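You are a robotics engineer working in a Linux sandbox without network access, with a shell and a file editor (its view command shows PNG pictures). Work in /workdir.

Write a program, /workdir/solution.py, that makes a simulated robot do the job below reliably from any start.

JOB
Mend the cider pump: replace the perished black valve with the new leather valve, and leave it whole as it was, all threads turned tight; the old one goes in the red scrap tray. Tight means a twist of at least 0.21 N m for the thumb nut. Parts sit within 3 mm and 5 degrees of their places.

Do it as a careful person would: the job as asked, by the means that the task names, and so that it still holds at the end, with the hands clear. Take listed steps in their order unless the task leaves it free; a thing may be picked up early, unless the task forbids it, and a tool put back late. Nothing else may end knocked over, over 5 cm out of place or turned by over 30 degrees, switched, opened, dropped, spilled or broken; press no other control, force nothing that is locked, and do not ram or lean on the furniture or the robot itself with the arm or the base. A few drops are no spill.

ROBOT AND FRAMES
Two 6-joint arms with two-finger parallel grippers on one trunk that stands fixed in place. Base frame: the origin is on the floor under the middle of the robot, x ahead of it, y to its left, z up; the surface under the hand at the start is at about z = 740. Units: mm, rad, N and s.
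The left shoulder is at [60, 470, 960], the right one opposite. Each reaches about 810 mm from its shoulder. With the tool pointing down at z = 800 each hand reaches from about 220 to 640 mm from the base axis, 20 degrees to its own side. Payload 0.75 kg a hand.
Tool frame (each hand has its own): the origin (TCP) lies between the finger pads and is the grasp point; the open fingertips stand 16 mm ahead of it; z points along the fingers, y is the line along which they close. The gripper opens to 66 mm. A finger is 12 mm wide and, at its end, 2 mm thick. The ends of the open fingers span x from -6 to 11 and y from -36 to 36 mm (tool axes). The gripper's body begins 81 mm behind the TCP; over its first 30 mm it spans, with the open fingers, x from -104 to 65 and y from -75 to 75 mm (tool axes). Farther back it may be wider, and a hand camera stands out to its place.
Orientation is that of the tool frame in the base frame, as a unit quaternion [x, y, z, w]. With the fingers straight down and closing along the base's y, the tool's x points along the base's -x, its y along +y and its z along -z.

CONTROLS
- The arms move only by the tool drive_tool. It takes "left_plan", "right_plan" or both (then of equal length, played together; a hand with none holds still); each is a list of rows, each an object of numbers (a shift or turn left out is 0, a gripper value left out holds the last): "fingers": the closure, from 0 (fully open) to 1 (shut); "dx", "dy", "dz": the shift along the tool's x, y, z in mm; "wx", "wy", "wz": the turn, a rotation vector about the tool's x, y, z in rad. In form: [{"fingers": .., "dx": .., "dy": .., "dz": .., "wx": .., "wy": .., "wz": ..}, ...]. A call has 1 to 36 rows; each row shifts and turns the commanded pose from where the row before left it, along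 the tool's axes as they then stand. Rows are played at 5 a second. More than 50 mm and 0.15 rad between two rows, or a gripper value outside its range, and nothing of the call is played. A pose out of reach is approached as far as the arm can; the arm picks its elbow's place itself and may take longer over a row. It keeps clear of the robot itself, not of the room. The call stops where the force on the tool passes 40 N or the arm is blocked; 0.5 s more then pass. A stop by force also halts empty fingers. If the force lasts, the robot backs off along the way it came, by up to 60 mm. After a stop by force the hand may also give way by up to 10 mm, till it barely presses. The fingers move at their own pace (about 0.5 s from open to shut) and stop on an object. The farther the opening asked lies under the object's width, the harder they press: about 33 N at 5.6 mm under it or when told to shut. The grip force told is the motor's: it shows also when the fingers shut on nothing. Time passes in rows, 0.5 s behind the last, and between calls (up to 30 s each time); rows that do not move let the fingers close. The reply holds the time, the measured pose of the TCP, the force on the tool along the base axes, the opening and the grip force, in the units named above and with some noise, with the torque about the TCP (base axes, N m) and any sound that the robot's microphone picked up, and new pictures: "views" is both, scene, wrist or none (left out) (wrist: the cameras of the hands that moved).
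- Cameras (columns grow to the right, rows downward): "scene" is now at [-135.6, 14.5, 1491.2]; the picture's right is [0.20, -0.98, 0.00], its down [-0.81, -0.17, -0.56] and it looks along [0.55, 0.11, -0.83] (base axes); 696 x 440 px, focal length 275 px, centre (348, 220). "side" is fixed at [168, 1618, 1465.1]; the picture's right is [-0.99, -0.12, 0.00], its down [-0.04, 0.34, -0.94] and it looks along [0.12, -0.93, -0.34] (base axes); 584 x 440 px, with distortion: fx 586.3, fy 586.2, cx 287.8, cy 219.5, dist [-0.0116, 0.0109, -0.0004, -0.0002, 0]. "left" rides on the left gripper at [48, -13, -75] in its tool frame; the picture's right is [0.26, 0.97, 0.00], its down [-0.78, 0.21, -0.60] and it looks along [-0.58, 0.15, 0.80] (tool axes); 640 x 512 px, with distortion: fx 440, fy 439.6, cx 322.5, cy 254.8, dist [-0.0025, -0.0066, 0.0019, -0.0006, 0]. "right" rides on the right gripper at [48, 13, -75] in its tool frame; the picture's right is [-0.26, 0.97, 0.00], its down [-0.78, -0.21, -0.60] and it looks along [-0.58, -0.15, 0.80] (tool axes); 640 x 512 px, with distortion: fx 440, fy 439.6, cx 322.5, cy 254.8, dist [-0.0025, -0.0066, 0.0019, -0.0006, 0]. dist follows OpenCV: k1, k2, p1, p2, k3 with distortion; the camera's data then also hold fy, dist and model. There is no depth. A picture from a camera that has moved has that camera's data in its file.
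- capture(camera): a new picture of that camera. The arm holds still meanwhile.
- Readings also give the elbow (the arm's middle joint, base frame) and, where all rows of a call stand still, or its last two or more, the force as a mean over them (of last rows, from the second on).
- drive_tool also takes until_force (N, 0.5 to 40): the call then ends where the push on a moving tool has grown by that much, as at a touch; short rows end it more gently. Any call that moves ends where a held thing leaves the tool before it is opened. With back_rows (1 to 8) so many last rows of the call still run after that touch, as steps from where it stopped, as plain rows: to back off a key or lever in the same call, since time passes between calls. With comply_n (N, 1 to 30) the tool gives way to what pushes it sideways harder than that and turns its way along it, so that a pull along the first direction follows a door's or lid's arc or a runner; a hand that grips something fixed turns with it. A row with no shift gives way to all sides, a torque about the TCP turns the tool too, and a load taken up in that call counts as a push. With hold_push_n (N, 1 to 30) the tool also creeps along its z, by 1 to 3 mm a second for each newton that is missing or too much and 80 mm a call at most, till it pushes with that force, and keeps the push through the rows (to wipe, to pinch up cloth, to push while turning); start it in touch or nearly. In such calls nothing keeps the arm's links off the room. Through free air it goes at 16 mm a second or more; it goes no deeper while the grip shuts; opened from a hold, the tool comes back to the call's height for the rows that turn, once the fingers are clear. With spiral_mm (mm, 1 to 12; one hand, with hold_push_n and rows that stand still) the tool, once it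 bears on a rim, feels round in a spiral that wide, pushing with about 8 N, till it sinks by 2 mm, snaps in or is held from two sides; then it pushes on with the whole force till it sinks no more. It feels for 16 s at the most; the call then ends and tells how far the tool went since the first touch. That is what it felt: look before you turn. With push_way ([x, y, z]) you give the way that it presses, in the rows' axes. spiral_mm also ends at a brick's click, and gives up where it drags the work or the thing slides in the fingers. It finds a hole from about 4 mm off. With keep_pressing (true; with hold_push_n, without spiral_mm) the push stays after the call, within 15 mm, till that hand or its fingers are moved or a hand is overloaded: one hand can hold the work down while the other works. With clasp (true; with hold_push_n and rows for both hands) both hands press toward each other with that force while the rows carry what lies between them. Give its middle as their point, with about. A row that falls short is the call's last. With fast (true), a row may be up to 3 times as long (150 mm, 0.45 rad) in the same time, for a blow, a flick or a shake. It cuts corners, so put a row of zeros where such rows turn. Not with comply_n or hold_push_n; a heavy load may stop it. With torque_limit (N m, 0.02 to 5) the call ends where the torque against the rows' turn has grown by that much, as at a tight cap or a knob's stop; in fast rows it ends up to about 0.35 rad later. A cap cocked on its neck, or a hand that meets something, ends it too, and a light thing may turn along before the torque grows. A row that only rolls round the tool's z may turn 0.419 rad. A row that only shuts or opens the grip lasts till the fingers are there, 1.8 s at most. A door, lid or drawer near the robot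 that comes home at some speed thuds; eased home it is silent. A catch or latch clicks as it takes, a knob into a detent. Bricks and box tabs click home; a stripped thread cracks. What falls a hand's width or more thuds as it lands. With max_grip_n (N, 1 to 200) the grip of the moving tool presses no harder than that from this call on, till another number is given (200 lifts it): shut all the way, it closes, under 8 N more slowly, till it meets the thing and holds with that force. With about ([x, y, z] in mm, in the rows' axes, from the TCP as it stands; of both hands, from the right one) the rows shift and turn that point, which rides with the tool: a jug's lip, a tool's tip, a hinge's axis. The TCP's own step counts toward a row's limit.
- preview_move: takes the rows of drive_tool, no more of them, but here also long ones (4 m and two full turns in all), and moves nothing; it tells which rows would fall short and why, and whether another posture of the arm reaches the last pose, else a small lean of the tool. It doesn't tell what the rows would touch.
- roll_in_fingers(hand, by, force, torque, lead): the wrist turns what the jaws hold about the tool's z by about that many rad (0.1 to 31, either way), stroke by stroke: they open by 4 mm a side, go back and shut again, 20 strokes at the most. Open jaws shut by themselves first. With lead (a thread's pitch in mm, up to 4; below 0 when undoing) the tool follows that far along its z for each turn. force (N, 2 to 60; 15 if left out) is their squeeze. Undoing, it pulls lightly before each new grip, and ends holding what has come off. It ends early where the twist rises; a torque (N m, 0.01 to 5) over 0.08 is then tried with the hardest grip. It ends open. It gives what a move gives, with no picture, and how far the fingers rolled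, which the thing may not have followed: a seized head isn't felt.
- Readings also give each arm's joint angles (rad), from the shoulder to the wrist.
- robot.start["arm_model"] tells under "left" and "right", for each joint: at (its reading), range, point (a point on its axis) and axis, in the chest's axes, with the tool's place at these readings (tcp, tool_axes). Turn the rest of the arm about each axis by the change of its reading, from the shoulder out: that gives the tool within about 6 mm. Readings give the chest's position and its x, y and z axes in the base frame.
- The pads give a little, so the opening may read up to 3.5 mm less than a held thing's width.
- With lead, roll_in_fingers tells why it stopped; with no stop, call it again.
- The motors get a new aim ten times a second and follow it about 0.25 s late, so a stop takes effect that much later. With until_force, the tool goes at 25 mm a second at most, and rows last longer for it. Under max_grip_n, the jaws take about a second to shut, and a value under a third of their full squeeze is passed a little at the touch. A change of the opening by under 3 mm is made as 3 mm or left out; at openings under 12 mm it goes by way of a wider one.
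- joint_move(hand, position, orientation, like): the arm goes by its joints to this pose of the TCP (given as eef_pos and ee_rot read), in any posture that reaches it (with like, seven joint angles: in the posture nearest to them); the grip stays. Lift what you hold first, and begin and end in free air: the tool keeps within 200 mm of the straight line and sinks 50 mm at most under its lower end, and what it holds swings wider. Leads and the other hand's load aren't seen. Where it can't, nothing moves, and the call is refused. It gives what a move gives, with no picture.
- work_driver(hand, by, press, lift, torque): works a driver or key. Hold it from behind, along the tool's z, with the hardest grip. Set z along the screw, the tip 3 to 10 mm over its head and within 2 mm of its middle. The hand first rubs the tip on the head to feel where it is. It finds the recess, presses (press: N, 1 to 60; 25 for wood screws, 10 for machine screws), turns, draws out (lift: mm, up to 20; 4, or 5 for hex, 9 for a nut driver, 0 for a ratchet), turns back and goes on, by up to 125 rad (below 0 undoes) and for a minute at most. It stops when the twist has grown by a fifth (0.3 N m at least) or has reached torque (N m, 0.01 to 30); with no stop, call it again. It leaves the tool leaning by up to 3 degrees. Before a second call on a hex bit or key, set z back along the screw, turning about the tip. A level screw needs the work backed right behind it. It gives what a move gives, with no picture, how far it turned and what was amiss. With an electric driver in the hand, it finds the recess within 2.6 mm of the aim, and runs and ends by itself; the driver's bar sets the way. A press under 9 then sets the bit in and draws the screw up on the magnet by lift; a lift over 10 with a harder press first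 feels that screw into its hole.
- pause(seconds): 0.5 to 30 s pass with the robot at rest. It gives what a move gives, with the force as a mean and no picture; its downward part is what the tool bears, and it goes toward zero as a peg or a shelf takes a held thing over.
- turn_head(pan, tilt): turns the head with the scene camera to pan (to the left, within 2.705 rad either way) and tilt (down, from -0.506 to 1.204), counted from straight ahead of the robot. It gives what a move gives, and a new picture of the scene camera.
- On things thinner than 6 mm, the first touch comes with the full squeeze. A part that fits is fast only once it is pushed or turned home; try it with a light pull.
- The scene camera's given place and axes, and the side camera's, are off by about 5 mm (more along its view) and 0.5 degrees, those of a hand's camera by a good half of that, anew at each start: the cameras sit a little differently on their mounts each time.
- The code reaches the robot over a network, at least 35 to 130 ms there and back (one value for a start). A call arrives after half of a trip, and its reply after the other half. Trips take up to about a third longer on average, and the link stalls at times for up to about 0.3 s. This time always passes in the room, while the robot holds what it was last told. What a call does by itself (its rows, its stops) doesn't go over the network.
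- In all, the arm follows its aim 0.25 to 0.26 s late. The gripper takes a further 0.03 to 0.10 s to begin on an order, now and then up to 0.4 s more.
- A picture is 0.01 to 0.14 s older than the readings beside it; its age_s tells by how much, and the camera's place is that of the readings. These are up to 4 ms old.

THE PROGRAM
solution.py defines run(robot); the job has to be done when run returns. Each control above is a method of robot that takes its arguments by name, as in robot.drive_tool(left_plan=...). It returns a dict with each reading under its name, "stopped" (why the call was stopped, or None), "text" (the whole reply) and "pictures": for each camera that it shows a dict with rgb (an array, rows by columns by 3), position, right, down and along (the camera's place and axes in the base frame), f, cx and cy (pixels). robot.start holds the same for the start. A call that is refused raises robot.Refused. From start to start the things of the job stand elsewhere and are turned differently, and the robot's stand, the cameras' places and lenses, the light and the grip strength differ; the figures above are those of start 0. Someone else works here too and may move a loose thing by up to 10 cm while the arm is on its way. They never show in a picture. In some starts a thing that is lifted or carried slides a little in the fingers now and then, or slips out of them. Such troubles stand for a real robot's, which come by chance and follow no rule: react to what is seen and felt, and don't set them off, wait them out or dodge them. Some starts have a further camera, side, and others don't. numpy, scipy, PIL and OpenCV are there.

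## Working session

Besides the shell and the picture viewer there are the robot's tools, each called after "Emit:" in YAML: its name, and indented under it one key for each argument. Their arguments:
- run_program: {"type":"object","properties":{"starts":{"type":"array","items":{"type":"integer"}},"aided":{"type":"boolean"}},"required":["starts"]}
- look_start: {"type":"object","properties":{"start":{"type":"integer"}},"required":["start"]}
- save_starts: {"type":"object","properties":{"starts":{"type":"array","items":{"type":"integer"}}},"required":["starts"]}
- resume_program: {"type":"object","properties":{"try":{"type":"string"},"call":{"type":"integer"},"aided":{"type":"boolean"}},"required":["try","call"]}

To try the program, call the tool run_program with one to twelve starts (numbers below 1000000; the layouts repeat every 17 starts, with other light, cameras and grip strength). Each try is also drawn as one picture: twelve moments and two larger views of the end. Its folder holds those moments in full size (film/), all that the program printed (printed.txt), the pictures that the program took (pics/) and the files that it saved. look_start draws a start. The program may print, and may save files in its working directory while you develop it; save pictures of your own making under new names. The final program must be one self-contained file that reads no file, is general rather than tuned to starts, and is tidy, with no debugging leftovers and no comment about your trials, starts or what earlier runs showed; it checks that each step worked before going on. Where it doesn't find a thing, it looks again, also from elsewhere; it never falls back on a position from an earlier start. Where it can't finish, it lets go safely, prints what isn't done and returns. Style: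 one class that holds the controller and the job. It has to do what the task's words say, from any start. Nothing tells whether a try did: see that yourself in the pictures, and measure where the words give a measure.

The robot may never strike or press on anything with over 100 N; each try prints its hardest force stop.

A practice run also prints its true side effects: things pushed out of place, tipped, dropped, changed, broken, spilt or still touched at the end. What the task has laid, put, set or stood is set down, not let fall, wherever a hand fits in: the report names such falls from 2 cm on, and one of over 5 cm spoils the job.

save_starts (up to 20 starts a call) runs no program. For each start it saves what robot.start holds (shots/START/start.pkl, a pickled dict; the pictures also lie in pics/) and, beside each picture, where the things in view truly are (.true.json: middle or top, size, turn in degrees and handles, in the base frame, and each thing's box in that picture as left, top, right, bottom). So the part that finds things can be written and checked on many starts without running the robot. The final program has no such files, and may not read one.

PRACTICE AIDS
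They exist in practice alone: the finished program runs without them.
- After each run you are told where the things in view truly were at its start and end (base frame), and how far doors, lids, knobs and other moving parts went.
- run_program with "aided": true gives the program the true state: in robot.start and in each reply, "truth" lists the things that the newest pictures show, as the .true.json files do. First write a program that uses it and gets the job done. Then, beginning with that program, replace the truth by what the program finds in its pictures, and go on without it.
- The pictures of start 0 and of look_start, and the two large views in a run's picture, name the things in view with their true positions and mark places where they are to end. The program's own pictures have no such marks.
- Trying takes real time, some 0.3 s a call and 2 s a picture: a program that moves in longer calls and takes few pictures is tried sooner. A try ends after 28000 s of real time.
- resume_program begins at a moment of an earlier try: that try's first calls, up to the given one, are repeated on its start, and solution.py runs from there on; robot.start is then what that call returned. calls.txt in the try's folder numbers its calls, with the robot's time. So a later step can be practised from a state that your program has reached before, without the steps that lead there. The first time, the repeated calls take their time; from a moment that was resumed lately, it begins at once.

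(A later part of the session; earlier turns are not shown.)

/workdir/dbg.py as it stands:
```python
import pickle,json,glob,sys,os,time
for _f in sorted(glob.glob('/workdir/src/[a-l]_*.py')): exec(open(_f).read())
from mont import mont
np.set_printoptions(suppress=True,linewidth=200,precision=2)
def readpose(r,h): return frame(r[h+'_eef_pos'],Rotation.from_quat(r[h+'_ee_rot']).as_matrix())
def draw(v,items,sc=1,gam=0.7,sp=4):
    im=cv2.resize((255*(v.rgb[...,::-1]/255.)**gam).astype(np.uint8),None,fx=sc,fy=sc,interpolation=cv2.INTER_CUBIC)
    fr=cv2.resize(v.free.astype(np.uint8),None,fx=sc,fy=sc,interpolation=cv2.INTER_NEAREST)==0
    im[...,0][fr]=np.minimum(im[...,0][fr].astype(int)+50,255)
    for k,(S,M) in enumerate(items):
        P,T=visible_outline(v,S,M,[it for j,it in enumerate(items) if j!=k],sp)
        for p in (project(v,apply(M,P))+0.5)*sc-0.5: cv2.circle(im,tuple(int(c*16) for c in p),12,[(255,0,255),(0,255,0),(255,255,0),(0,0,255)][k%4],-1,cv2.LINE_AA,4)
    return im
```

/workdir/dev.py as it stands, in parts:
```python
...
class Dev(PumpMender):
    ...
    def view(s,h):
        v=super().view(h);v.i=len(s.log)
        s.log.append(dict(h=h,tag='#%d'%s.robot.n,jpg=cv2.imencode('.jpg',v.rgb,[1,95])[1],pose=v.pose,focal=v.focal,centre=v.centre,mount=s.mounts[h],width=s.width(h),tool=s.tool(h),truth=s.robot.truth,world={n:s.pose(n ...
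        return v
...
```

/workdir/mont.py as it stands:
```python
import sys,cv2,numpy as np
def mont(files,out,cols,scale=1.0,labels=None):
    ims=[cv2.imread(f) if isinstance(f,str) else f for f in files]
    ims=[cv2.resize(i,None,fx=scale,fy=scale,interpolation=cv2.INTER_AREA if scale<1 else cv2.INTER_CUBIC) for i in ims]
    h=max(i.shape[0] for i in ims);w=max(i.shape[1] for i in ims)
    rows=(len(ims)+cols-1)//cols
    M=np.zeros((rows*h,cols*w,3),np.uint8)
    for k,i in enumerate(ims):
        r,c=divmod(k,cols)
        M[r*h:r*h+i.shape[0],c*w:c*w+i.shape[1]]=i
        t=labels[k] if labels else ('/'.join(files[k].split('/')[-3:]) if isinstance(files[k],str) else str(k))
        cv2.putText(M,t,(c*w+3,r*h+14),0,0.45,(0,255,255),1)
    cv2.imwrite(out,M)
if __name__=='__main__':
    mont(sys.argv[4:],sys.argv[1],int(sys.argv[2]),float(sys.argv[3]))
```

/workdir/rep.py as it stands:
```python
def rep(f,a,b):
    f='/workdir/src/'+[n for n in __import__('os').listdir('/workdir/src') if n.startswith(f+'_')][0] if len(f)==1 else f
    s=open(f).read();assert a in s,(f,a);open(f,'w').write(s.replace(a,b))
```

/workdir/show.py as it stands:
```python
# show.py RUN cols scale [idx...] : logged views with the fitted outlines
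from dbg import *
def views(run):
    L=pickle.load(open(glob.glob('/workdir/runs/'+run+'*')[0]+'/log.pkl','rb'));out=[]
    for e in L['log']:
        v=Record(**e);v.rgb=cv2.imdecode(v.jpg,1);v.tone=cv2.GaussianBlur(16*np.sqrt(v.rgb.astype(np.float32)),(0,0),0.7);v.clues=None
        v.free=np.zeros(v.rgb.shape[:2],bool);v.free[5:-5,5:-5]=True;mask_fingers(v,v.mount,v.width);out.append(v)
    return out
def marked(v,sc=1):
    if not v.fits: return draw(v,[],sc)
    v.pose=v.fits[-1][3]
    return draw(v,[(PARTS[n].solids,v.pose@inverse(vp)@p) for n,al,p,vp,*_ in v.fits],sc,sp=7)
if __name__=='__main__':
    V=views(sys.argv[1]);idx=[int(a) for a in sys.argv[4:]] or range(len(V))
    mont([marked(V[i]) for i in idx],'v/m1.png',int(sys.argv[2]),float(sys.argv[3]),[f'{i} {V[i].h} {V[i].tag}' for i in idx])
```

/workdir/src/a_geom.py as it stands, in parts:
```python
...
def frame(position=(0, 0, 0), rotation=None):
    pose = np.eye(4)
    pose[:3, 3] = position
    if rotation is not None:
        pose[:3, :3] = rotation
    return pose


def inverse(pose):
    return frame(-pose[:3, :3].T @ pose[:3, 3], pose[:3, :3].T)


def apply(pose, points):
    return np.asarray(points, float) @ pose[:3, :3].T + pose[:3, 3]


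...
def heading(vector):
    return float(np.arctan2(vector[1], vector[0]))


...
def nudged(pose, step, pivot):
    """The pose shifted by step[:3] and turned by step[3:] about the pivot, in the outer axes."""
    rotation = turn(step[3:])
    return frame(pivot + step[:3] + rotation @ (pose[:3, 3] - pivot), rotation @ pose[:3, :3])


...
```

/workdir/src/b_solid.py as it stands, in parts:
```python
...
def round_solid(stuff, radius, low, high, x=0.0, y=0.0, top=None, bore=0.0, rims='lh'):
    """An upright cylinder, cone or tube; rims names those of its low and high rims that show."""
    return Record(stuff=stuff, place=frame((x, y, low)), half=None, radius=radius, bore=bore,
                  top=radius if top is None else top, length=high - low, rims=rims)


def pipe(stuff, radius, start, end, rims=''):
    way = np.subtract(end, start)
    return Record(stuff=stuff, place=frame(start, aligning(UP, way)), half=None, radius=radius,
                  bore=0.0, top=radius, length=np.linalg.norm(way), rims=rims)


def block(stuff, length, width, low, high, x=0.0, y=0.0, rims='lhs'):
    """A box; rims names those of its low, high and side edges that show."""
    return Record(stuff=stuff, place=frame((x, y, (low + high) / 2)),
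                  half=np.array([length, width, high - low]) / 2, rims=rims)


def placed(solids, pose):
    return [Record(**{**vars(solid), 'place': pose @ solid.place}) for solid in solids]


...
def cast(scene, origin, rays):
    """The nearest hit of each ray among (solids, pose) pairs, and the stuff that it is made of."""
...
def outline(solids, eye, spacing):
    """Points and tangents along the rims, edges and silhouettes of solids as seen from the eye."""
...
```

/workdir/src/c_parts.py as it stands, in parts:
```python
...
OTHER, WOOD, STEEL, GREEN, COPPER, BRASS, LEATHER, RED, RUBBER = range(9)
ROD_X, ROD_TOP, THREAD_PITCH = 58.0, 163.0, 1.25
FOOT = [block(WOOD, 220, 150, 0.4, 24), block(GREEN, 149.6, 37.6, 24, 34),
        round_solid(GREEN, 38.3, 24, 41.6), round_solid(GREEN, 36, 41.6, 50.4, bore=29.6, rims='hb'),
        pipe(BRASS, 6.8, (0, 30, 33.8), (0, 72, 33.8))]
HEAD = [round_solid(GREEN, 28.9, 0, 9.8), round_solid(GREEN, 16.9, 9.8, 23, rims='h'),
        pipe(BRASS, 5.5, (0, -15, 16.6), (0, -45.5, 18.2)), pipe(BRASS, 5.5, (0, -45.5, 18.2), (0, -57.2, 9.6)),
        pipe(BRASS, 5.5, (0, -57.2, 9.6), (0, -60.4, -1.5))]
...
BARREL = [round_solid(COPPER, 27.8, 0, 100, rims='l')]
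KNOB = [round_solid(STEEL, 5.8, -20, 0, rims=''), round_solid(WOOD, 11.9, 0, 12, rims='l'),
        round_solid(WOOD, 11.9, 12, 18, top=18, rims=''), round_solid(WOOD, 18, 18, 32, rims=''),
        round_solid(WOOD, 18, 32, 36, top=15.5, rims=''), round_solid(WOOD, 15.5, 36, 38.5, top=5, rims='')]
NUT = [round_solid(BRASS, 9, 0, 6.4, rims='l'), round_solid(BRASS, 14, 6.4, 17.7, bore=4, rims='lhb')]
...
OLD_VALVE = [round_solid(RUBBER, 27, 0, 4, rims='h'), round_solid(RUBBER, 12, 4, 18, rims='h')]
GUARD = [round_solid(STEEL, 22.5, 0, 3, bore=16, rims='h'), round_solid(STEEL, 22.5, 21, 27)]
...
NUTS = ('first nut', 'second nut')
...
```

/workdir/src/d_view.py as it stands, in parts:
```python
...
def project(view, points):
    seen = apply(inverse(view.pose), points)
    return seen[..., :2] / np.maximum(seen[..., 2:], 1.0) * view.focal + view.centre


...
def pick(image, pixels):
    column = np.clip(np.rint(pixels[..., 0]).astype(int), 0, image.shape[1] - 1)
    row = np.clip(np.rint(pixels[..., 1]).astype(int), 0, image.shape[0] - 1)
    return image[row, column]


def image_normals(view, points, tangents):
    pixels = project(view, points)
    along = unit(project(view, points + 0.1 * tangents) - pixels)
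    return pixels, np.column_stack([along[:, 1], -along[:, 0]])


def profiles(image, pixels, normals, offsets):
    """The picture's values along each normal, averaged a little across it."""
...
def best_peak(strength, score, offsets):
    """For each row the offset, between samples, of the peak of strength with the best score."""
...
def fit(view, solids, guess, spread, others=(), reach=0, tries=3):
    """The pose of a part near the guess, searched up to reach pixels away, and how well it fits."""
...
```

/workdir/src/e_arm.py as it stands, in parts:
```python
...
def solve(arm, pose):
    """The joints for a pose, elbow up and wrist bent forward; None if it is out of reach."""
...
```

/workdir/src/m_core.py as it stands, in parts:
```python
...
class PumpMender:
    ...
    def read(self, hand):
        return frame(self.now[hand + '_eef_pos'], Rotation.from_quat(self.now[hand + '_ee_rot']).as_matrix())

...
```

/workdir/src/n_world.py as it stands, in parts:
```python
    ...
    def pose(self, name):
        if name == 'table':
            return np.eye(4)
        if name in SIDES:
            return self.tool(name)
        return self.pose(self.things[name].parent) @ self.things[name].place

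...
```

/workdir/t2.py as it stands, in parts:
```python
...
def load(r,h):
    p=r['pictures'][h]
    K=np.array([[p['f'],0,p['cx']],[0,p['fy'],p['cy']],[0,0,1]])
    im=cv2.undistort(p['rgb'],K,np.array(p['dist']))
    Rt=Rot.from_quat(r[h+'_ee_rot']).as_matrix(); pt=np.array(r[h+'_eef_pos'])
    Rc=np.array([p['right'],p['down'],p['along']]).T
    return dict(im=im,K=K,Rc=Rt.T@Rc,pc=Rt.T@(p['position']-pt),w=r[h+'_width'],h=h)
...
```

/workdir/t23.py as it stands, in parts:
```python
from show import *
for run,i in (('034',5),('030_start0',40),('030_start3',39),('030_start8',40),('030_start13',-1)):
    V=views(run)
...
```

```bash
cd /workdir; cat > t26.py <<'E'
from dbg import *
sys.modules['__main__'].Record=Record
L=pickle.load(open(glob.glob('runs/'+sys.argv[1]+'*')[0]+'/log.pkl','rb'))
a,b=int(sys.argv[2]),int(sys.argv[3]);q0=None
for c in L['calls']:
    if not a<=c['n']<=b: continue
    if q0 is None: q0=c['q'];print(q0)
    print(c['n'],c['h'][0],'dq',((c['q']-q0)*1000).round(0),'e',((c['aim']-c['q'])*1000).round(0),'F',c['F'].round(0),'M',c['M'].round(2),'z%.1f w%.1f'%(c['tool'][2,3],c['w']),'S' if c['stop'] else '')
E
python3 t26.py 031 322 338; python3 t26.py 032 322 345;python3 t26.py 033 320 345; head -c 1500 runs/033*/calls.txt | tail -c 300; tail -16 runs/033*/calls.txt | cut -c1-200
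```

```text
[ 1.32  0.91  1.24 -1.62  0.78  2.01]
322 r dq [0. 0. 0. 0. 0. 0.] e [ -4.   2.   2. -17.  -1.   6.] F [-2. -3.  1.] M [ 0.    0.   -0.12] z863.7 w54.8 
323 r dq [-0. -0. -1.  2. -0. -2.] e [ -5. -17.   1.  -3.  -2.  -8.] F [ 2.  4. -4.] M [ 0.22 -0.15  0.03] z863.8 w54.8 
324 r dq [-0. -2. -1. 11. -2. -9.] e [ -5. -29.   0.  -6.  -1.  -7.] F [ 1.  4. -6.] M [ 0.18 -0.2   0.  ] z863.7 w54.8 
325 r dq [ -2.  -8.   2.  28.  -6. -26.] e [ -4. -39.  -3. -11.   3.  -6.] F [  3.  14. -11.] M [ 0.06 -0.14 -0.26] z864.1 w54.8 
326 r dq [ -2. -11.   6.  28. -10. -29.] e [ -5. -47.  -3. -11.   2. -11.] F [  4.  15. -13.] M [ 0.16 -0.22 -0.15] z864.3 w54.8 
327 r dq [ -2. -12.   6.  34. -11. -36.] e [ -5. -65.  -0.  -7.  -1. -13.] F [  5.  22. -18.] M [ 0.13 -0.23 -0.12] z864.3 w54.8 
328 r dq [ -3. -12.   6.  36. -12. -38.] e [ -5. -76.   0.  -7.  -0. -16.] F [  6.  25. -20.] M [ 0.15 -0.18 -0.11] z864.3 w54.8 
329 r dq [ -3. -13.   7.  35. -13. -38.] e [  -5. -100.   15.  -10.   -1.  -21.] F [  8.  33. -22.] M [ 0.31 -0.14 -0.12] z864.3 w54.8 
330 r dq [ -3. -14.   7.  40. -14. -40.] e [0. 0. 0. 0. 0. 0.] F [ 1. -3.  0.] M [ 0.09 -0.23  0.01] z864.0 w54.8 S
331 r dq [ -3. -17.  17.  24. -17. -26.] e [0. 0. 0. 0. 0. 0.] F [ 1. -2.  0.] M [ 0.04 -0.14 -0.06] z864.0 w54.8 S
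332 r dq [ -3. -17.  16.  31. -17. -30.] e [0. 0. 0. 0. 0. 0.] F [ 0. -2. -0.] M [ 0.07 -0.18 -0.02] z864.0 w54.8 S
333 r dq [ -2. -19.   6.  66. -16. -66.] e [0. 0. 0. 0. 0. 0.] F [-0. -2. -0.] M [ 0.05 -0.14 -0.04] z864.3 w54.8 S
335 r dq [ -2. -25.  10.  80. -20. -76.] e [0. 0. 0. 0. 0. 0.] F [ 0. -3. -1.] M [-0.04  0.12 -0.09] z864.9 w54.8 S
336 l dq [ -952. -1263.   668.  1598.   787. -1677.] e [  0.  14.  23.   1. -22.   5.] F [-2. -0. -1.] M [-0.06 -0.05 -0.02] z1066.9 w65.9 
337 l dq [ -946. -1265.   680.  1593.   782. -1677.] e [  1.  10.  28.  -3. -25.   6.] F [ 3. -0.  3.] M [-0.01  0.16 -0.03] z1063.9 w65.9 
338 r dq [  5. -53.  59.  52. -23. -20.] e [0. 0. 0. 0. 0. 0.] F [-2. -7.  1.] M [-0.13 -0.02 -0.09] z867.5 w54.8 S
[ 1.32  0.92  1.23 -1.64  0.79  2.03]
322 r dq [0. 0. 0. 0. 0. 0.] e [ -0.   1.   6. -20.   0.  15.] F [-2. -6.  2.] M [ 0.09 -0.1  -0.04] z863.9 w54.8 
323 r dq [ 0.  0. -1.  1.  1.  0.] e [ -1.  -8.   8. -14.  -0.   5.] F [-1.  1. -1.] M [ 0.16 -0.25 -0.14] z864.0 w54.8 
324 r dq [ 0. -0. -0.  3.  0. -1.] e [ -0. -15.   9.  -9.   1.  -4.] F [ 1.  5. -4.] M [ 0.16 -0.14 -0.03] z864.0 w54.8 
325 r dq [ 0. -1. -1.  5. -0. -2.] e [ -0. -23.  10.  -4.   0. -13.] F [ 3. 11. -6.] M [ 0.25 -0.11  0.05] z864.0 w54.8 
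327 r dq [ -0.  -3.   1.  14.  -0. -11.] e [  0. -28.   9.  -5.   0. -15.] F [ 3. 10. -7.] M [ 0.27 -0.13  0.06] z864.0 w54.8 
328 r dq [  0.  -8.   6.  18.  -1. -15.] e [  0. -32.   4.  -2.   1. -21.] F [ 4. 13. -8.] M [ 0.18 -0.18 -0.01] z864.4 w54.8 
329 r dq [  0.  -9.   3.  35.  -2. -33.] e [  0. -38.   7. -11.   2. -13.] F [  4.  12. -10.] M [ 0.25 -0.18 -0.06] z864.3 w54.8 
331 r dq [  1. -11.   3.  44.  -3. -41.] e [  0. -44.   7. -13.   2. -16.] F [  5.  14. -12.] M [ 0.25 -0.19 -0.1 ] z864.4 w54.8 
332 r dq [  1. -14.   5.  52.  -5. -47.] e [  0. -48.   5. -13.   4. -21.] F [  5.  13. -14.] M [ 0.35 -0.18 -0.09] z864.7 w54.8 
333 r dq [  1. -15.   4.  59.  -4. -53.] e [ -0. -55.   6. -13.   4. -25.] F [  4.  14. -14.] M [ 0.39 -0.16 -0.16] z864.8 w54.8 
335 r dq [  2. -15.   2.  65.  -3. -59.] e [ -1. -62.   7. -11.   3. -30.] F [  7.  17. -15.] M [ 0.41 -0.1  -0.09] z864.9 w54.8 
336 r dq [  3. -17.   2.  71.  -4. -67.] e [ -1. -67.   7.  -9.   3. -34.] F [  6.  19. -16.] M [ 0.43 -0.12 -0.07] z865.1 w54.8 
337 r dq [  2. -19.   4.  75.  -7. -71.] e [ -1. -72.   4.  -4.   6. -42.] F [  7.  20. -17.] M [ 0.5  -0.14 -0.16] z865.2 w54.8 
339 r dq [  3. -19.   0.  85.  -4. -81.] e [ -2. -80.   6.  -6.   4. -43.] F [  8.  23. -18.] M [ 0.48 -0.08 -0.12] z865.4 w54.8 
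340 r dq [  3. -21.   2.  89.  -7. -86.] e [ -1. -84.   3.  -2.   7. -50.] F [  8.  26. -20.] M [ 0.56 -0.07 -0.1 ] z865.5 w54.8 
341 r dq [  4. -21.  -0.  94.  -5. -91.] e [ -2. -91.   4.   2.   6. -56.] F [ 10.  31. -22.] M [0.59 0.03 0.01] z865.7 w54.8 
[ 1.32  0.92  1.24 -1.64  0.79  2.03]
320 r dq [0. 0. 0. 0. 0. 0.] e [ -2.   3.  -1. -10.   7.   3.] F [-1. -3.  2.] M [0.07 0.11 0.1 ] z864.7 w65.9 
321 r dq [-0. -0. -0.  2. -3. -3.] e [ -1.   2.   1. -12.   3.  10.] F [-2. -4.  1.] M [ 0.01 -0.13 -0.14] z864.5 w65.9 
322 r dq [ -0.   1.  -2.   8.  -2. -11.] e [ -1. -12.   4.  -9.   3.   3.] F [ 1.  6. -4.] M [-0.04 -0.16 -0.08] z863.5 w65.9 
323 r dq [ -0.   2.  -4.  23.  -1. -30.] e [ -0. -25.   7. -12.   1.   6.] F [ 3.  7. -6.] M [-0.03 -0.13 -0.14] z862.2 w65.9 
324 r dq [-1.  1. -3.  9. -2.  4.] e [ -0.   0.   3. -20.   3.   3.] F [-1.  1. -1.] M [ 0.1   0.02 -0.25] z863.8 w65.9 
325 r dq [ -3.  10.  -3. -11.  -2.  15.] e [  2.   8.  -0. -14.   4.  11.] F [-2. -6.  3.] M [0.03 0.14 0.11] z860.0 w65.9 
326 r dq [-3. 11. -3. -8. -0.  6.] e [  2. -10.   3.  -3.   2.   0.] F [ 1.  2. -1.] M [0.01 0.06 0.22] z859.3 w65.9 
327 r dq [-2. 10. -1. -8. -1.  6.] e [ 1. -9.  1. -3.  2.  1.] F [0. 4. 1.] M [-0.01  0.1  -0.11] z859.4 w54.8 
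328 r dq [-2.  8. -2.  3. -1. -4.] e [  1. -27.   4.   4.   1. -14.] F [ 4. 11. -5.] M [ 0.18 -0.21 -0.03] z859.4 w54.8 
329 r dq [ -1.   4.  -3.  27.  -4. -25.] e [  1. -42.   7.  -2.   4. -19.] F [  6.  16. -10.] M [ 0.22 -0.2  -0.11] z859.8 w54.8 
330 r dq [ -0.  -2.  -1.  45.  -7. -39.] e [  0. -56.   5.  -0.   7. -32.] F [  5.  17. -13.] M [ 0.41 -0.15 -0.06] z860.3 w54.8 
331 r dq [  1.  -5.  -2.  60.  -8. -55.] e [ -0. -71.   5.   3.   8. -44.] F [  7.  20. -15.] M [ 0.5  -0.1  -0.14] z860.7 w54.8 
332 r dq [  3. -35.  -3.  82.  -2. -86.] e [ -3. -41.   6. -18.   2. -13.] F [  1.   8. -10.] M [ 0.18 -0.05 -0.04] z878.2 w59.7 
333 r dq [  5. -35.  -4.  91.  -1. -84.] e [ -5. -41.   7. -28.   0. -14.] F [ 0.  2. -2.] M [ 0.03 -0.09 -0.01] z877.2 w65.6 
60 116.5 s drive_tool
61 119.3 s drive_tool
62 120.7 s drive_tool
63 123.5 s drive_tool
64 124.9 s drive_tool
65 127.7 s drive_tool
66 129.2 s drive_tool
67 132.0 s drive_tool
68 133.4 s drive_tool
69 134.4 s drive_tool
70 134.6 s capture
71 136.1 s drive_tool
72 137.2 s drive_tool
73 138.0 s drive_318 513.5 s drive_tool
319 514.5 s drive_tool
320 515.6 s drive_tool
321 516.4 s drive_tool
322 517.2 s drive_tool
323 518.1 s drive_tool
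324 518.9 s drive_tool
325 519.8 s drive_tool
326 520.6 s drive_tool
327 522.1 s drive_tool
328 523.0 s drive_tool
329 523.8 s drive_tool
330 524.7 s drive_tool
331 525.5 s drive_tool
332 526.5 s drive_tool
333 528.4 s drive_tool
```

```bash
cd /workdir; for f in t4 t5 t6 t7 t8 t9; do echo "== $f"; head -c 500 $f.py; done; nproc; cat t24.py; sed -n '/STEP 4 /,$p' runs/030_start3/dev.txt | cut -c1-170 | head -24
```

```text
== t4
from t3 import *
V=pickle.load(open('V.pkl','rb'))
par=dict(PAR); keys=list(par)
for it,r in enumerate((6,5,4,3,3,2.5,2.5)):
    S=model(par); A=[];B=[]
    Sd=[]
    for k in keys:
        p=dict(par);p[k]+=1e-4;Sd.append(model(p))
    for iv,v in enumerate(V):
        v.M,s=refine(v,v.M,S,(r,))
        P,T,ok=vis(v,v.M,S,2.013);q,n,w=meas(v,v.M,P[ok],T[ok],r);eye=inverse(v.M)[:3,3]
        f=lambda M,P:((proj(v,M,P[ok])-q)*n).sum(1)
        e=f(v.M,P);J=np.zeros((len(e),len(keys)+6*len(V)))
  == t5
from dbg import *
for i in range(17):
    s=pickle.load(open(f'shots/{i}/start.pkl','rb'))
    o=''
    for h in ('left','right'):
        m=inverse(readpose(s,h))@camera_pose(s['pictures'][h])
        c,q=calibrate(s['pictures'][h],m,s[h+'_width'])
        o+=f" {h} {(c[:3,3]-m[:3,3])@m[:3,:3]} {np.degrees(turn_of(c@inverse(m)))} {q:.2f}"
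    print(i,o)
log=pickle.load(open('runs/004_start9/log.pkl','rb'));ims=[]
for h in ('left','right'):
    m=inverse(readpose(log[4],h))@camera_pose(log[4]['p== t6
from dbg import *
PUMP=FOOT+moved(UPPER,z=46)+moved(KNOB,z=186)+moved(NUT,-58,156)+moved(NUT,58,156)
out={}
for run in sorted(glob.glob('runs/005_*')):
    L=pickle.load(open(run+'/log.pkl','rb'));s=L['start']
    o=[o for o in s['truth'] if o['name']=='cider pump foot'][0];W=standing(*o['centre'][:2],740,np.radians(o['yaw']))
    chest=frame(s['chest position'],np.array(s['chest axes']).T)
    for h in ('left','right'):
        arm=make_arm(s['arm_model'][h],chest);E=np.eye(3);D=[]
        for == t7
from dbg import *
from scipy.optimize import minimize
out=pickle.load(open('errs.pkl','rb'))
def skew(v): return np.array([[0,-v[2],v[1]],[v[2],0,-v[0]],[-v[1],v[0],0]])
def feats(q,J,T,pts):
    Z=np.zeros((3,3));R=T[:3,:3]
    base_t=np.vstack([np.eye(3),Z]);base_r=np.vstack([-skew(T[:3,3]-pts[1]),np.eye(3)])
    tool_t=np.vstack([R,Z]);tool_r=np.vstack([Z,R])
    com=[(pts[1]+pts[2])/2,(pts[2]+pts[4])/2,(pts[4]+T[:3,3])/2];m=[0.8,0.6,0.7]
    ax=J[3:].T;tau=np.zeros(6)
    for j,first in ((1,== t8
from dbg import *
from scipy.optimize import minimize
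out=pickle.load(open('errs2.pkl','rb'))
def skew(v): return np.array([[0,-v[2],v[1]],[v[2],0,-v[0]],[-v[1],v[0],0]])
def feats(q,J,T,pts):
    Z=np.zeros((3,3));R=T[:3,:3]
    base_t=np.vstack([np.eye(3),Z]);base_r=np.vstack([-skew(T[:3,3]-pts[1]),np.eye(3)])
    tool_t=np.vstack([R,Z]);tool_r=np.vstack([Z,R])
    com=[(pts[1]+pts[2])/2,(pts[2]+pts[4])/2,(pts[4]+T[:3,3])/2];m=[0.8,0.6,0.7]
    ax=J[3:].T;tau=np.zeros(6)
    for j,first in ((1== t9
from lay import *
S,T,arms,F=layout(9);arm=arms['right']
for run,C,w0,lean,A in (('018',[385.6,60.7,917.5],np.radians(96),.4,np.linspace(-1.2,.3,6)),('019',[424,69,918.7],np.radians(110),.55,np.linspace(-1.3,-.15,6))):
    L=pickle.load(open(f'runs/{run}_start9/log.pkl','rb'));b=L['belief'][30:60];print(run,b[:6]*57.3,b[18:24])
    for a in A:
        P=frame(C,aimed(w0+a,lean));q=solve(arm,P)
        for _ in range(3): R=nudged(P,-error_terms(arm,q)@b,P[:3,3]);q=solve(arm,R)
        print('%.2f2
from dbg import *
C=[]
for r in sys.argv[1:]:
    L=pickle.load(open(glob.glob('runs/'+r+'*')[0]+'/log.pkl','rb'));C+=[(c,L['arms'][c['h']]) for c in L['calls'] if not c['stop']]
def H(c,arm,hyp):
    T,P,J=forward(arm,c['q']);J=J.copy();J[:3]/=1000
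    if hyp=='full': return -np.linalg.inv(J.T)[:3]
    if hyp=='pinv': return -np.linalg.pinv(J[:3].T)
    if hyp=='first3': return -np.c_[np.linalg.inv(J[:3,:3].T),np.zeros((3,3))]
for hyp in ('full','pinv','first3'):
    A=np.vstack([np.hstack([H(c,a,hyp)*(c['aim']-c['q']),H(c,a,hyp)]) for c,a in C]);y=np.concatenate([c['F'] for c,a in C])
    k=np.linalg.lstsq(A,y,rcond=None)[0];print(hyp,k,np.std(A@k-y).round(2),np.std(y).round(2))
  #346 t521 === STEP 4 guard
  #346 t521 take guard right lean 0.90 merit 0.94 to [ 285. -320.  740.]
  #348 t528 went right [334.6 -94.5 845.9] off [ 4.  -0.4  7.2] 5s
  #349 t528 v42 foot ok q0.66 c0.75 n395 d [0.8 0.3 1.4] tilt 0.4 
  #349 t528 v42 guard ok q0.57 c1.00 n173 d [-2.5 -0.6 -0.6] tilt 0.1 err [-3.5 -0.6 -0.1] true [382.0, -85.0, 799.0] yaw -58 tilt 0
  #351 t531 settle x1 [-0.3  0.4  0.6] [ 0.1 -0.1  0.2]
  #352 t531 v43 foot ok q0.56 c0.65 n604 d [0.7 0.2 1. ] tilt 0.1 
  #352 t531 v43 guard BAD q0.49 c1.00 n224 d [ 2.3  0.4 -1. ] tilt 0.1 err [-1.2 -0.2 -1.1] true [382.0, -85.0, 799.0] yaw -58 tilt 0
  #352 t531 v43 guard BAD q0.49 c1.00 n224 d [ 2.3  0.4 -1. ] tilt 0.1 err [-1.2 -0.2 -1.1] true [382.0, -85.0, 799.0] yaw -58 tilt 0
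  #352 t531 RECOVER guard
  #354 t536 went right [ 187.3 -111.2 1095. ] off [-0.6 -0.1 -2.4] 3s
  #355 t536 v44 guard ok q0.53 c1.00 n41 d [600.7  62.5 737. ] tilt 1.5 err [225.1 140.7 -48.5] true [382.0, -85.0, 799.0] yaw -58 tilt 0
  #356 t539 went right [ 300. -380. 1060.] off [0.4 0.1 3.1] 4s
  #357 t543 went left [463.3  80.7 884.6] off [-5.4  2.7 -3. ] 3s
  #358 t543 v45 guard BAD q0.42 c1.00 n96 d [  5.7 -15.2  13.1] tilt 0.9 err [230.4 125.3 -35.3] true [382.0, -85.0, 799.0] yaw -58 tilt 0
  #358 t543 v45 guard BAD q0.47 c1.00 n94 d [ 18.  -18.5   6.8] tilt 0.2 err [242.8 121.9 -41.7] true [382.0, -85.0, 799.0] yaw -58 tilt 0
  #359 t546 went left [ 300.  380. 1060.] off [ 1.  -0.7 -2.2] 4s
  #360 t550 went right [ 117.8 -105.9 1095. ] off [-0.7 -1.   1.1] 3s
  #361 t550 v46 guard BAD q0.38 c1.00 n28 d [404.  244.8 719.6] tilt 0.4 err [ 28.2 322.6 -65.9] true [382.0, -85.0, 799.0] yaw -58 tilt 0
  #362 t552 went right [ 283.4  -82.3 1095. ] off [ 0.4 -0.1  0.7] 3s
  #363 t552 v47 guard BAD q0.38 c1.00 n54 d [ 392.7 -255.3  739.3] tilt 1.5 err [  16.5 -177.2  -46.2] true [382.0, -85.0, 799.0] yaw -58 tilt 0
  #364 t556 went right [ 300. -380. 1060.] off [0.4 0.3 3.9] 4s
  #365 t559 went left [ 113.5  108.9 1097.4] off [ 0.4 -1.7 -0.6] 3s
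  #366 t559 v48 guard BAD q0.00 c1.00 n0 d [ 417.4 -105.9  740. ] tilt 0.0 err [ 41.6 -28.  -45.5] true [382.0, -85.0, 799.0] yaw -58 tilt 0
```

```bash
cd /workdir; cat > t27.py <<'E'
from show import *
PAR=dict(bl=220,bw=150,bh=24,pl=141,pw=29,pz=29,pf=4.5,r1=38.3,z1=41.6,r2=36,z2=50.4,rb=29.6,wr=6.5,w0=34,w1=38,rr=3.9,gr=22.5,g0=67,g1=73,hr=22.5,h1=49,hb=16,ir=6.8,iz=33.8,il=72)
def model(p,guard=True):
    p=Record(**p);x,y=p.pl/2,p.pw/2
    S=[block(WOOD,p.bl,p.bw,.4,p.bh),block(GREEN,p.pl,p.pw,24,p.pz+p.pf,rims=''),round_solid(GREEN,p.r1,24,p.z1),round_solid(GREEN,p.r2,p.z1,p.z2,bore=p.rb,rims='hb'),pipe(BRASS,p.ir,(0,30,p.iz),(0,p.il,p.iz))]
    for s in (-1,1):
        S+=[pipe(GREEN,p.pf,(-x,s*y,p.pz),(x,s*y,p.pz)),pipe(GREEN,p.pf,(s*x,-y,p.pz),(s*x,y,p.pz)),round_solid(STEEL,p.wr,p.w0,p.w1,s*58),round_solid(STEEL,p.rr,p.w1,163,s*58,rims='')]
    if guard: S+=[round_solid(STEEL,p.hr,46,p.h1,bore=p.hb,rims='hb'),round_solid(STEEL,p.gr,p.g0,p.g1)]
    return S
V=[]
for run,idx in (('030_start0',(43,44,50,51,54,55,53,38,39)),('030_start3',(42,43,38,39,37))):
    W=views(run)
    for i in idx:
        v=W[i];f=[f for f in v.fits if f[0]=='foot']
        if not f: continue
        v.pose=f[0][3];v.M=f[0][2];v.guard=i>41;v.oth=[] if v.guard else [(BARREL,v.M@frame((0,0,46))),(HEAD,v.M@frame((0,0,146)))];V.append(v)
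par=dict(PAR);keys=list(par)
def vis(v,S,sp):
    eye=v.pose[:3,3];P,T=outline(S,apply(inverse(v.M),eye),sp);rays=apply(v.M,P)-eye
    d,_=cast([(S,v.M)]+v.oth,eye,rays);return P,T,((1-d)*np.linalg.norm(rays,axis=1)<.8)&pick(v.free,project(v,apply(v.M,P)))
for it,r in enumerate((8,7,6,5,4,4,3,3)):
    A=[];B=[]
    for iv,v in enumerate(V):
        S=model(par,v.guard);sp=1.513
        P,T,ok=vis(v,S,sp);px,n=image_normals(v,apply(v.M,P[ok]),T[ok]@v.M[:3,:3].T)
        off=np.arange(-r-1.5,r+1.6,.5);val=profiles(v.tone,px,n,off);rise=np.linalg.norm(val[:,2:]-val[:,:-2],axis=2);off=off[1:-1]
        sh,st=best_peak(rise,np.minimum(rise,25)*np.exp(-(off/r)**2),off);q=px+sh[:,None]*n;w=np.clip((st-3)/9,0,1)
        f=lambda M,P:((project(v,apply(M,P[ok]))-q)*n).sum(1)
        e=f(v.M,P);J=np.zeros((len(e),len(keys)+6*len(V)));eye=apply(inverse(v.M),v.pose[:3,3])
        for j,k in enumerate(keys):
            p=dict(par);p[k]+=1e-4;P2=outline(model(p,v.guard),eye,sp)[0]
            if P2.shape==P.shape: J[:,j]=(f(v.M,P2)-e)/1e-4
        for j in range(6):
            s=np.zeros(6);s[j]=1e-5;J[:,len(keys)+6*iv+j]=(f(nudged(v.M,s,v.M[:3,3]),P)-e)/1e-5
        w=np.sqrt(w/(1+(e/max(1,r/3))**2));A.append(J*w[:,None]);B.append(-e*w)
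    A=np.vstack(A);B=np.concatenate(B);reg=np.r_[[1/1.]*len(keys),[.1,.1,.1,10,10,10]*len(V)];reg[keys.index('w0')]=3;reg[keys.index('g1')]=100
    x=np.linalg.solve(A.T@A+np.diag(reg**2),A.T@B)
    for j,k in enumerate(keys): par[k]+=x[j]
    for iv,v in enumerate(V): v.M=nudged(v.M,x[len(keys)+6*iv:][:6],v.M[:3,3])
    print(it,np.sqrt(np.mean(B**2)).round(3))
print({k:round(float(a),2) for k,a in par.items()})
mont([draw(V[i],[(model(par,True),V[i].M)],2,.6)[:520] for i in (1,3)],'v/m1.png',1,1.,['']*2)
E
python3 t27.py
```

```text
0 1.425
1 1.107
2 0.818
3 0.651
4 0.549
5 0.543
6 0.448
7 0.445
{'bl': 218.11, 'bw': 149.27, 'bh': 26.65, 'pl': 137.63, 'pw': 27.7, 'pz': 31.62, 'pf': 6.6, 'r1': 36.62, 'z1': 41.78, 'r2': 35.94, 'z2': 51.7, 'rb': 28.63, 'wr': 7.04, 'w0': 37.9, 'w1': 37.9, 'rr': 3.8, 'gr': 22.01, 'g0': 66.12, 'g1': 72.99, 'hr': 22.17, 'h1': 50.09, 'hb': 17.03, 'ir': 7.22, 'iz': 31.43, 'il': 72.0}
```

View /workdir/v/m1.png

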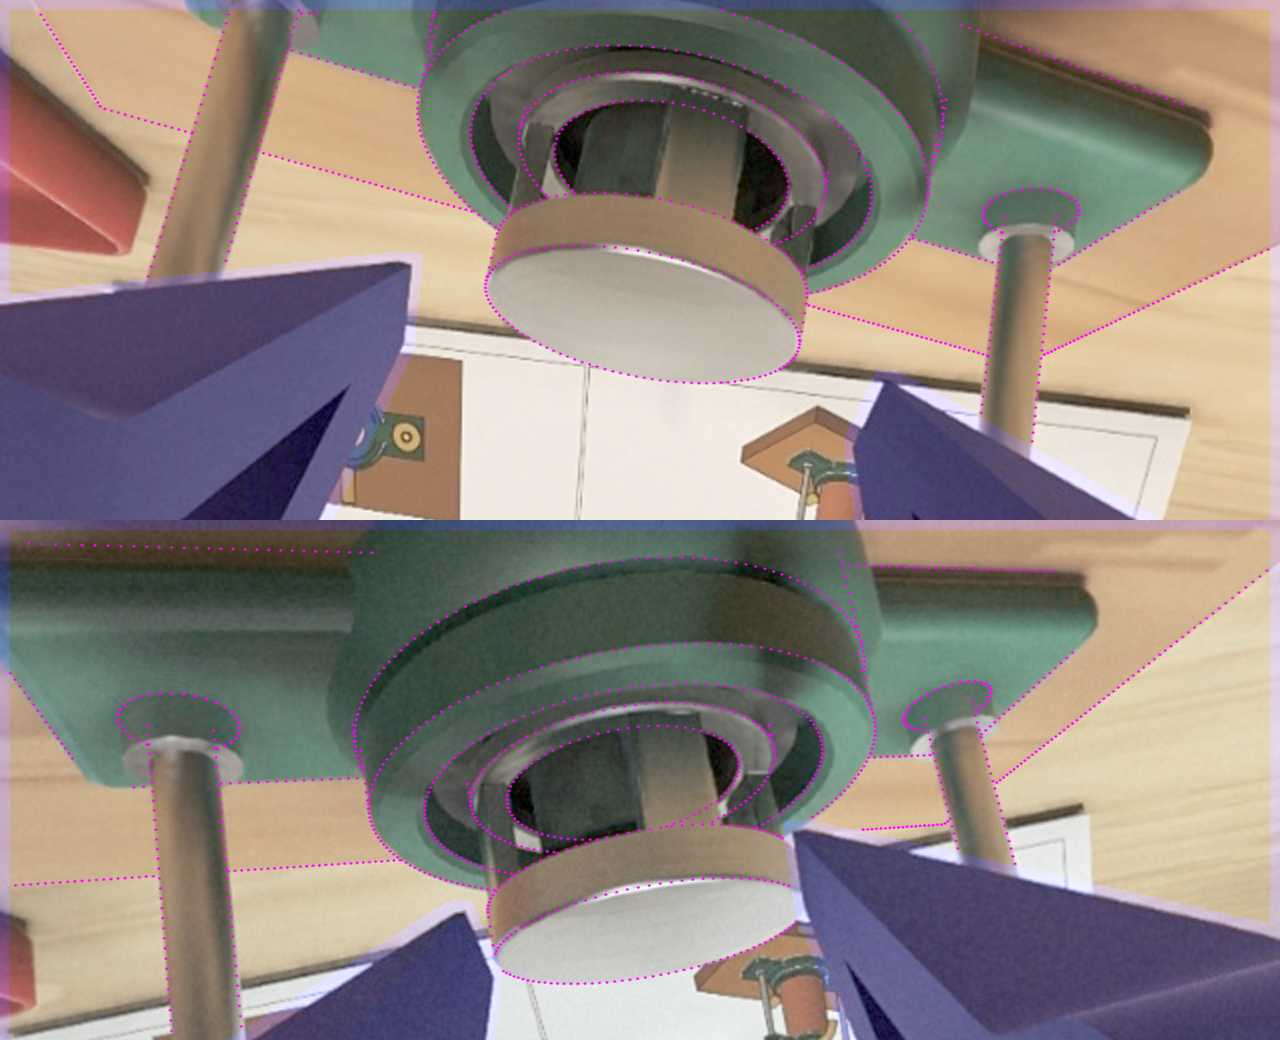

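```bash
cd /workdir; python3 - <<'E'
s=open('t27.py').read()
s=s.replace("bh=24,pl=141,pw=29,pz=29,pf=4.5,r1=38.3,z1=41.6,r2=36,z2=50.4,rb=29.6,wr=6.5,w0=34,w1=38,rr=3.9,gr=22.5,g0=67,g1=73,hr=22.5,h1=49,hb=16,ir=6.8,iz=33.8,il=72","bh=24,pl=142,pw=30,pz=32,pf=4,pb=28,r1=39,z1=38,r3=36,r2=36,z3=42,z2=51.5,rb=29,wr=7,w0=36,w1=42,rr=3.9,gr=22,g0=66.1,g1=73,hr=22.2,h1=50,hb=17,ir=7,iz=33,il=72,br=27.8")
s=s.replace("round_solid(GREEN,p.r1,24,p.z1),round_solid(GREEN,p.r2,p.z1,p.z2,bore=p.rb,rims='hb')","round_solid(GREEN,p.r1,24,p.z1,rims='l'),round_solid(GREEN,p.r1,p.z1,p.z3,top=p.r3-.5,rims=''),round_solid(GREEN,p.r2,p.z3,p.z2,bore=p.rb,rims='lhb')")
s=s.replace("round_solid(STEEL,p.wr,p.w0,p.w1,s*58)","pipe(GREEN,p.pf,(-x,s*y,p.pb),(x,s*y,p.pb)),pipe(GREEN,p.pf,(s*x,-y,p.pb),(s*x,y,p.pb)),round_solid(STEEL,p.wr,p.w0,p.w1,s*58)")
s=s.replace("block(GREEN,p.pl,p.pw,24,p.pz+p.pf,rims='')","block(GREEN,p.pl,p.pw,24,p.pz+p.pf,rims=''),block(GREEN,p.pl+2*p.pf,p.pw,p.pb,p.pz,rims=''),block(GREEN,p.pl,p.pw+2*p.pf,p.pb,p.pz,rims='')")
s=s.replace("    return S\n","    else: S+=[round_solid(COPPER,p.br,46,146,rims='')]+placed(HEAD,frame((0,0,146)))+placed(KNOB,frame((0,0,186)))\n    return S\n")
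s=s.replace("(43,44,50,51,54,55,53,38,39)),('030_start3',(42,43,38,39,37))","(43,44,50,51,54,55,53,52,57,38,39,0,1,6,7,8,20,21)),('030_start3',(42,43,38,39,37,1,6,7,8,20)),('030_start9',(1,6,7,8,20,21)),('030_start8',(1,6,7,8,20,21))")
s=s.replace("v.oth=[] if v.guard else [(BARREL,v.M@frame((0,0,46))),(HEAD,v.M@frame((0,0,146)))]","v.oth=[(NUT,v.M@inverse(v.world['foot'])@v.world[n]) for n in NUTS]")
s=s.replace("reg[keys.index('w0')]=3;","").replace("for i in (1,3)]","for i in (1,3)]")
open('t27.py','w').write(s)
E
time python3 t27.py
```

```text
0 1.151
1 0.966
2 0.806
3 0.691
4 0.587
5 0.583
6 0.481
7 0.477
{'bl': 218.99, 'bw': 149.15, 'bh': 26.65, 'pl': 139.72, 'pw': 29.59, 'pz': 32.92, 'pf': 5.01, 'pb': 30.35, 'r1': 39.89, 'z1': 38.0, 'r3': 36.0, 'r2': 35.92, 'z3': 42.85, 'z2': 51.53, 'rb': 28.88, 'wr': 6.84, 'w0': 37.69, 'w1': 43.65, 'rr': 3.8, 'gr': 21.95, 'g0': 65.96, 'g1': 72.98, 'hr': 21.83, 'h1': 50.5, 'hb': 17.45, 'ir': 6.63, 'iz': 29.2, 'il': 72.0, 'br': 27.77}
real	0m37.297s
user	0m37.063s
sys	0m0.890s
```

View /workdir/v/m1.png

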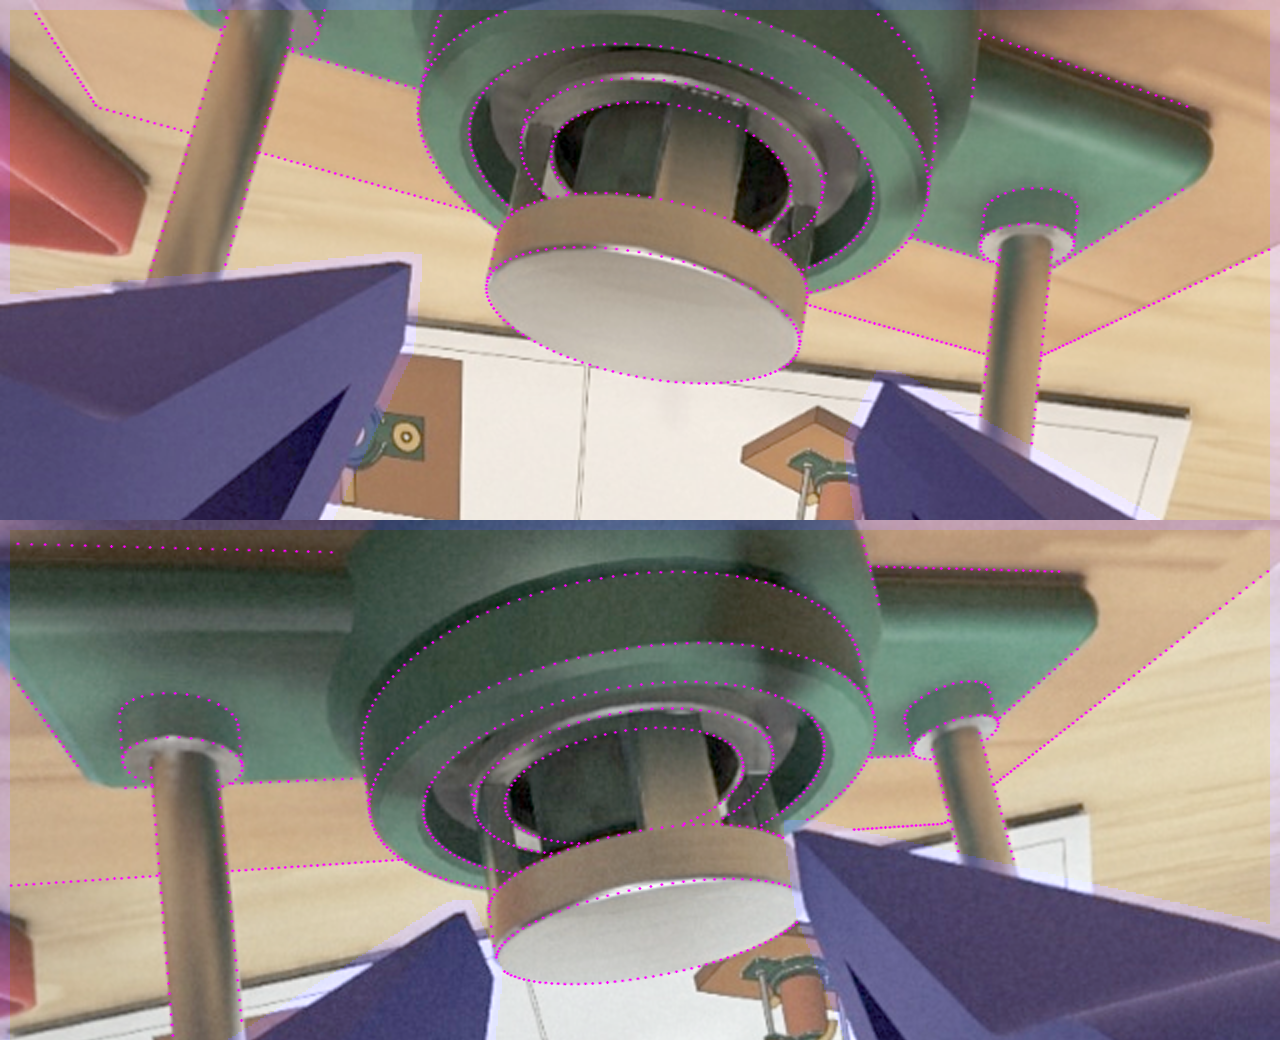

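```bash
cd /workdir; cat rep.py; python3 - <<'E'
from rep import rep
rep('c','''FOOT = [block(WOOD, 220, 150, 0.4, 24), block(GREEN, 149.6, 37.6, 24, 34),
        round_solid(GREEN, 38.3, 24, 41.6), round_solid(GREEN, 36, 41.6, 50.4, bore=29.6, rims='hb'),
        pipe(BRASS, 6.8, (0, 30, 33.8), (0, 72, 33.8))]''','''FOOT = [block(WOOD, 219, 149.3, 0.4, 26.2), block(GREEN, 138, 28, 26, 38, rims=''),
        round_solid(GREEN, 39.9, 26, 38, rims='l'), round_solid(GREEN, 39.9, 38, 42.8, top=35.5, rims=''),
        round_solid(GREEN, 35.9, 42.8, 51.6, bore=28.9, rims='lhb'), pipe(BRASS, 6.8, (0, 30, 35), (0, 72, 35))]''')
rep('c','''    FOOT += [round_solid(STEEL, 6.5, 34, 38, sign * ROD_X), round_solid(STEEL, 3.9, 38, ROD_TOP, sign * ROD_X, rims='')]
''','''    FOOT += [pipe(GREEN, 6.2, (-69, sign * 14, 31.9), (69, sign * 14, 31.9)),
             pipe(GREEN, 6.2, (sign * 69, -14, 31.9), (sign * 69, 14, 31.9)),
             round_solid(STEEL, 6.85, 38, 43.8, sign * ROD_X), round_solid(STEEL, 3.85, 43.8, ROD_TOP, sign * ROD_X, rims='')]
    GUARD += [block(STEEL, 4, 10, 4, 20, x=sign * 19.5, rims='s'), block(STEEL, 10, 4, 4, 20, y=sign * 19.5, rims='s')]
''')
rep('c','''GUARD = [round_solid(STEEL, 22.5, 0, 3, bore=16, rims='h'), round_solid(STEEL, 22.5, 21, 27)]
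''','')
rep('c','''TRAY = [block''','''GUARD = [round_solid(STEEL, 21.9, 0, 4.2, bore=17.4, rims='lhb'), round_solid(STEEL, 22, 20, 27)]
TRAY = [block''')
rep('d','''        result = Record(pose=pose, quality=float(np.mean(trust * (np.abs(error) < 1.5))), count=len(points),
                        weight=weight)''','''        near = np.abs(error) < np.maximum(1.5, 0.55 * view.focal[0] / apply(inverse(view.pose), spots)[:, 2])
        result = Record(pose=pose, quality=float(np.mean(trust * near)), count=len(points), weight=weight)''')
E
cat > t28.py <<'E'
from show import *
ims=[]
for run,idx in (('030_start0',(43,44,51,53)),('030_start3',(42,43))):
    W=views(run)
    for i in idx:
        v=W[i];f=[f for f in v.fits if f[0]=='foot'][0];v.pose=f[3];M=f[2]
        G=M@frame((0,0,46));O=M@frame((0,0,42))
        r=fit(v,FOOT,M,np.repeat((25,25,.1,.1),(2,1,2,1)),[(GUARD,G),(OLD_VALVE,O)],21)
        G=r.pose@frame((0,0,46));O=r.pose@frame((0,0,42))
        g=fit(v,GUARD,G,np.repeat((3,.3,.003,.2),(2,1,2,1)),[(FOOT,r.pose),(OLD_VALVE,O)],18)
        print(run,i,'foot %.2f (%.2f) c%.2f'%(r.quality,f[5],r.colour),(inverse(M)@r.pose)[:3,3],'guard %.2f'%g.quality,(inverse(G)@g.pose)[:3,3],np.degrees(heading((inverse(G)@g.pose)[:3,0])))
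        ims.append(draw(v,[(FOOT,r.pose),(GUARD,g.pose),(OLD_VALVE,O)],1,.6)[:330])
mont(ims,'v/m1.png',2,1.,['']*len(ims))
E
python3 t28.py
```

```text
def rep(f,a,b):
    f='/workdir/src/'+[n for n in __import__('os').listdir('/workdir/src') if n.startswith(f+'_')][0] if len(f)==1 else f
    s=open(f).read();assert a in s,(f,a);open(f,'w').write(s.replace(a,b))
030_start0 43 foot 0.90 (0.69) c0.70 [ 0.09 -0.83 -0.9 ] guard 0.87 [-0.16  0.62  0.08] -0.6337590710962626
030_start0 44 foot 0.85 (0.54) c0.65 [-0.04  0.03 -2.15] guard 0.88 [-0.32  0.8  -0.14] -0.23173240037890297
030_start0 51 foot 0.80 (0.48) c0.74 [ 0.43 -0.92 -1.57] guard 0.86 [-0.1   0.99 -0.34] -0.04043862768147992
030_start0 53 foot 0.92 (0.84) c0.77 [-0.04 -0.6  -1.14] guard 0.88 [-0.05  1.26 -0.  ] -0.40822472011031635
030_start3 42 foot 0.88 (0.66) c0.88 [-0.21 -0.86 -1.08] guard 0.86 [-0.14 -0.58 -0.09] 0.42398577358000317
030_start3 43 foot 0.84 (0.56) c0.67 [-0.2  -1.03 -1.43] guard 0.85 [-0.17 -0.88 -0.18] 0.35008177991168427
```

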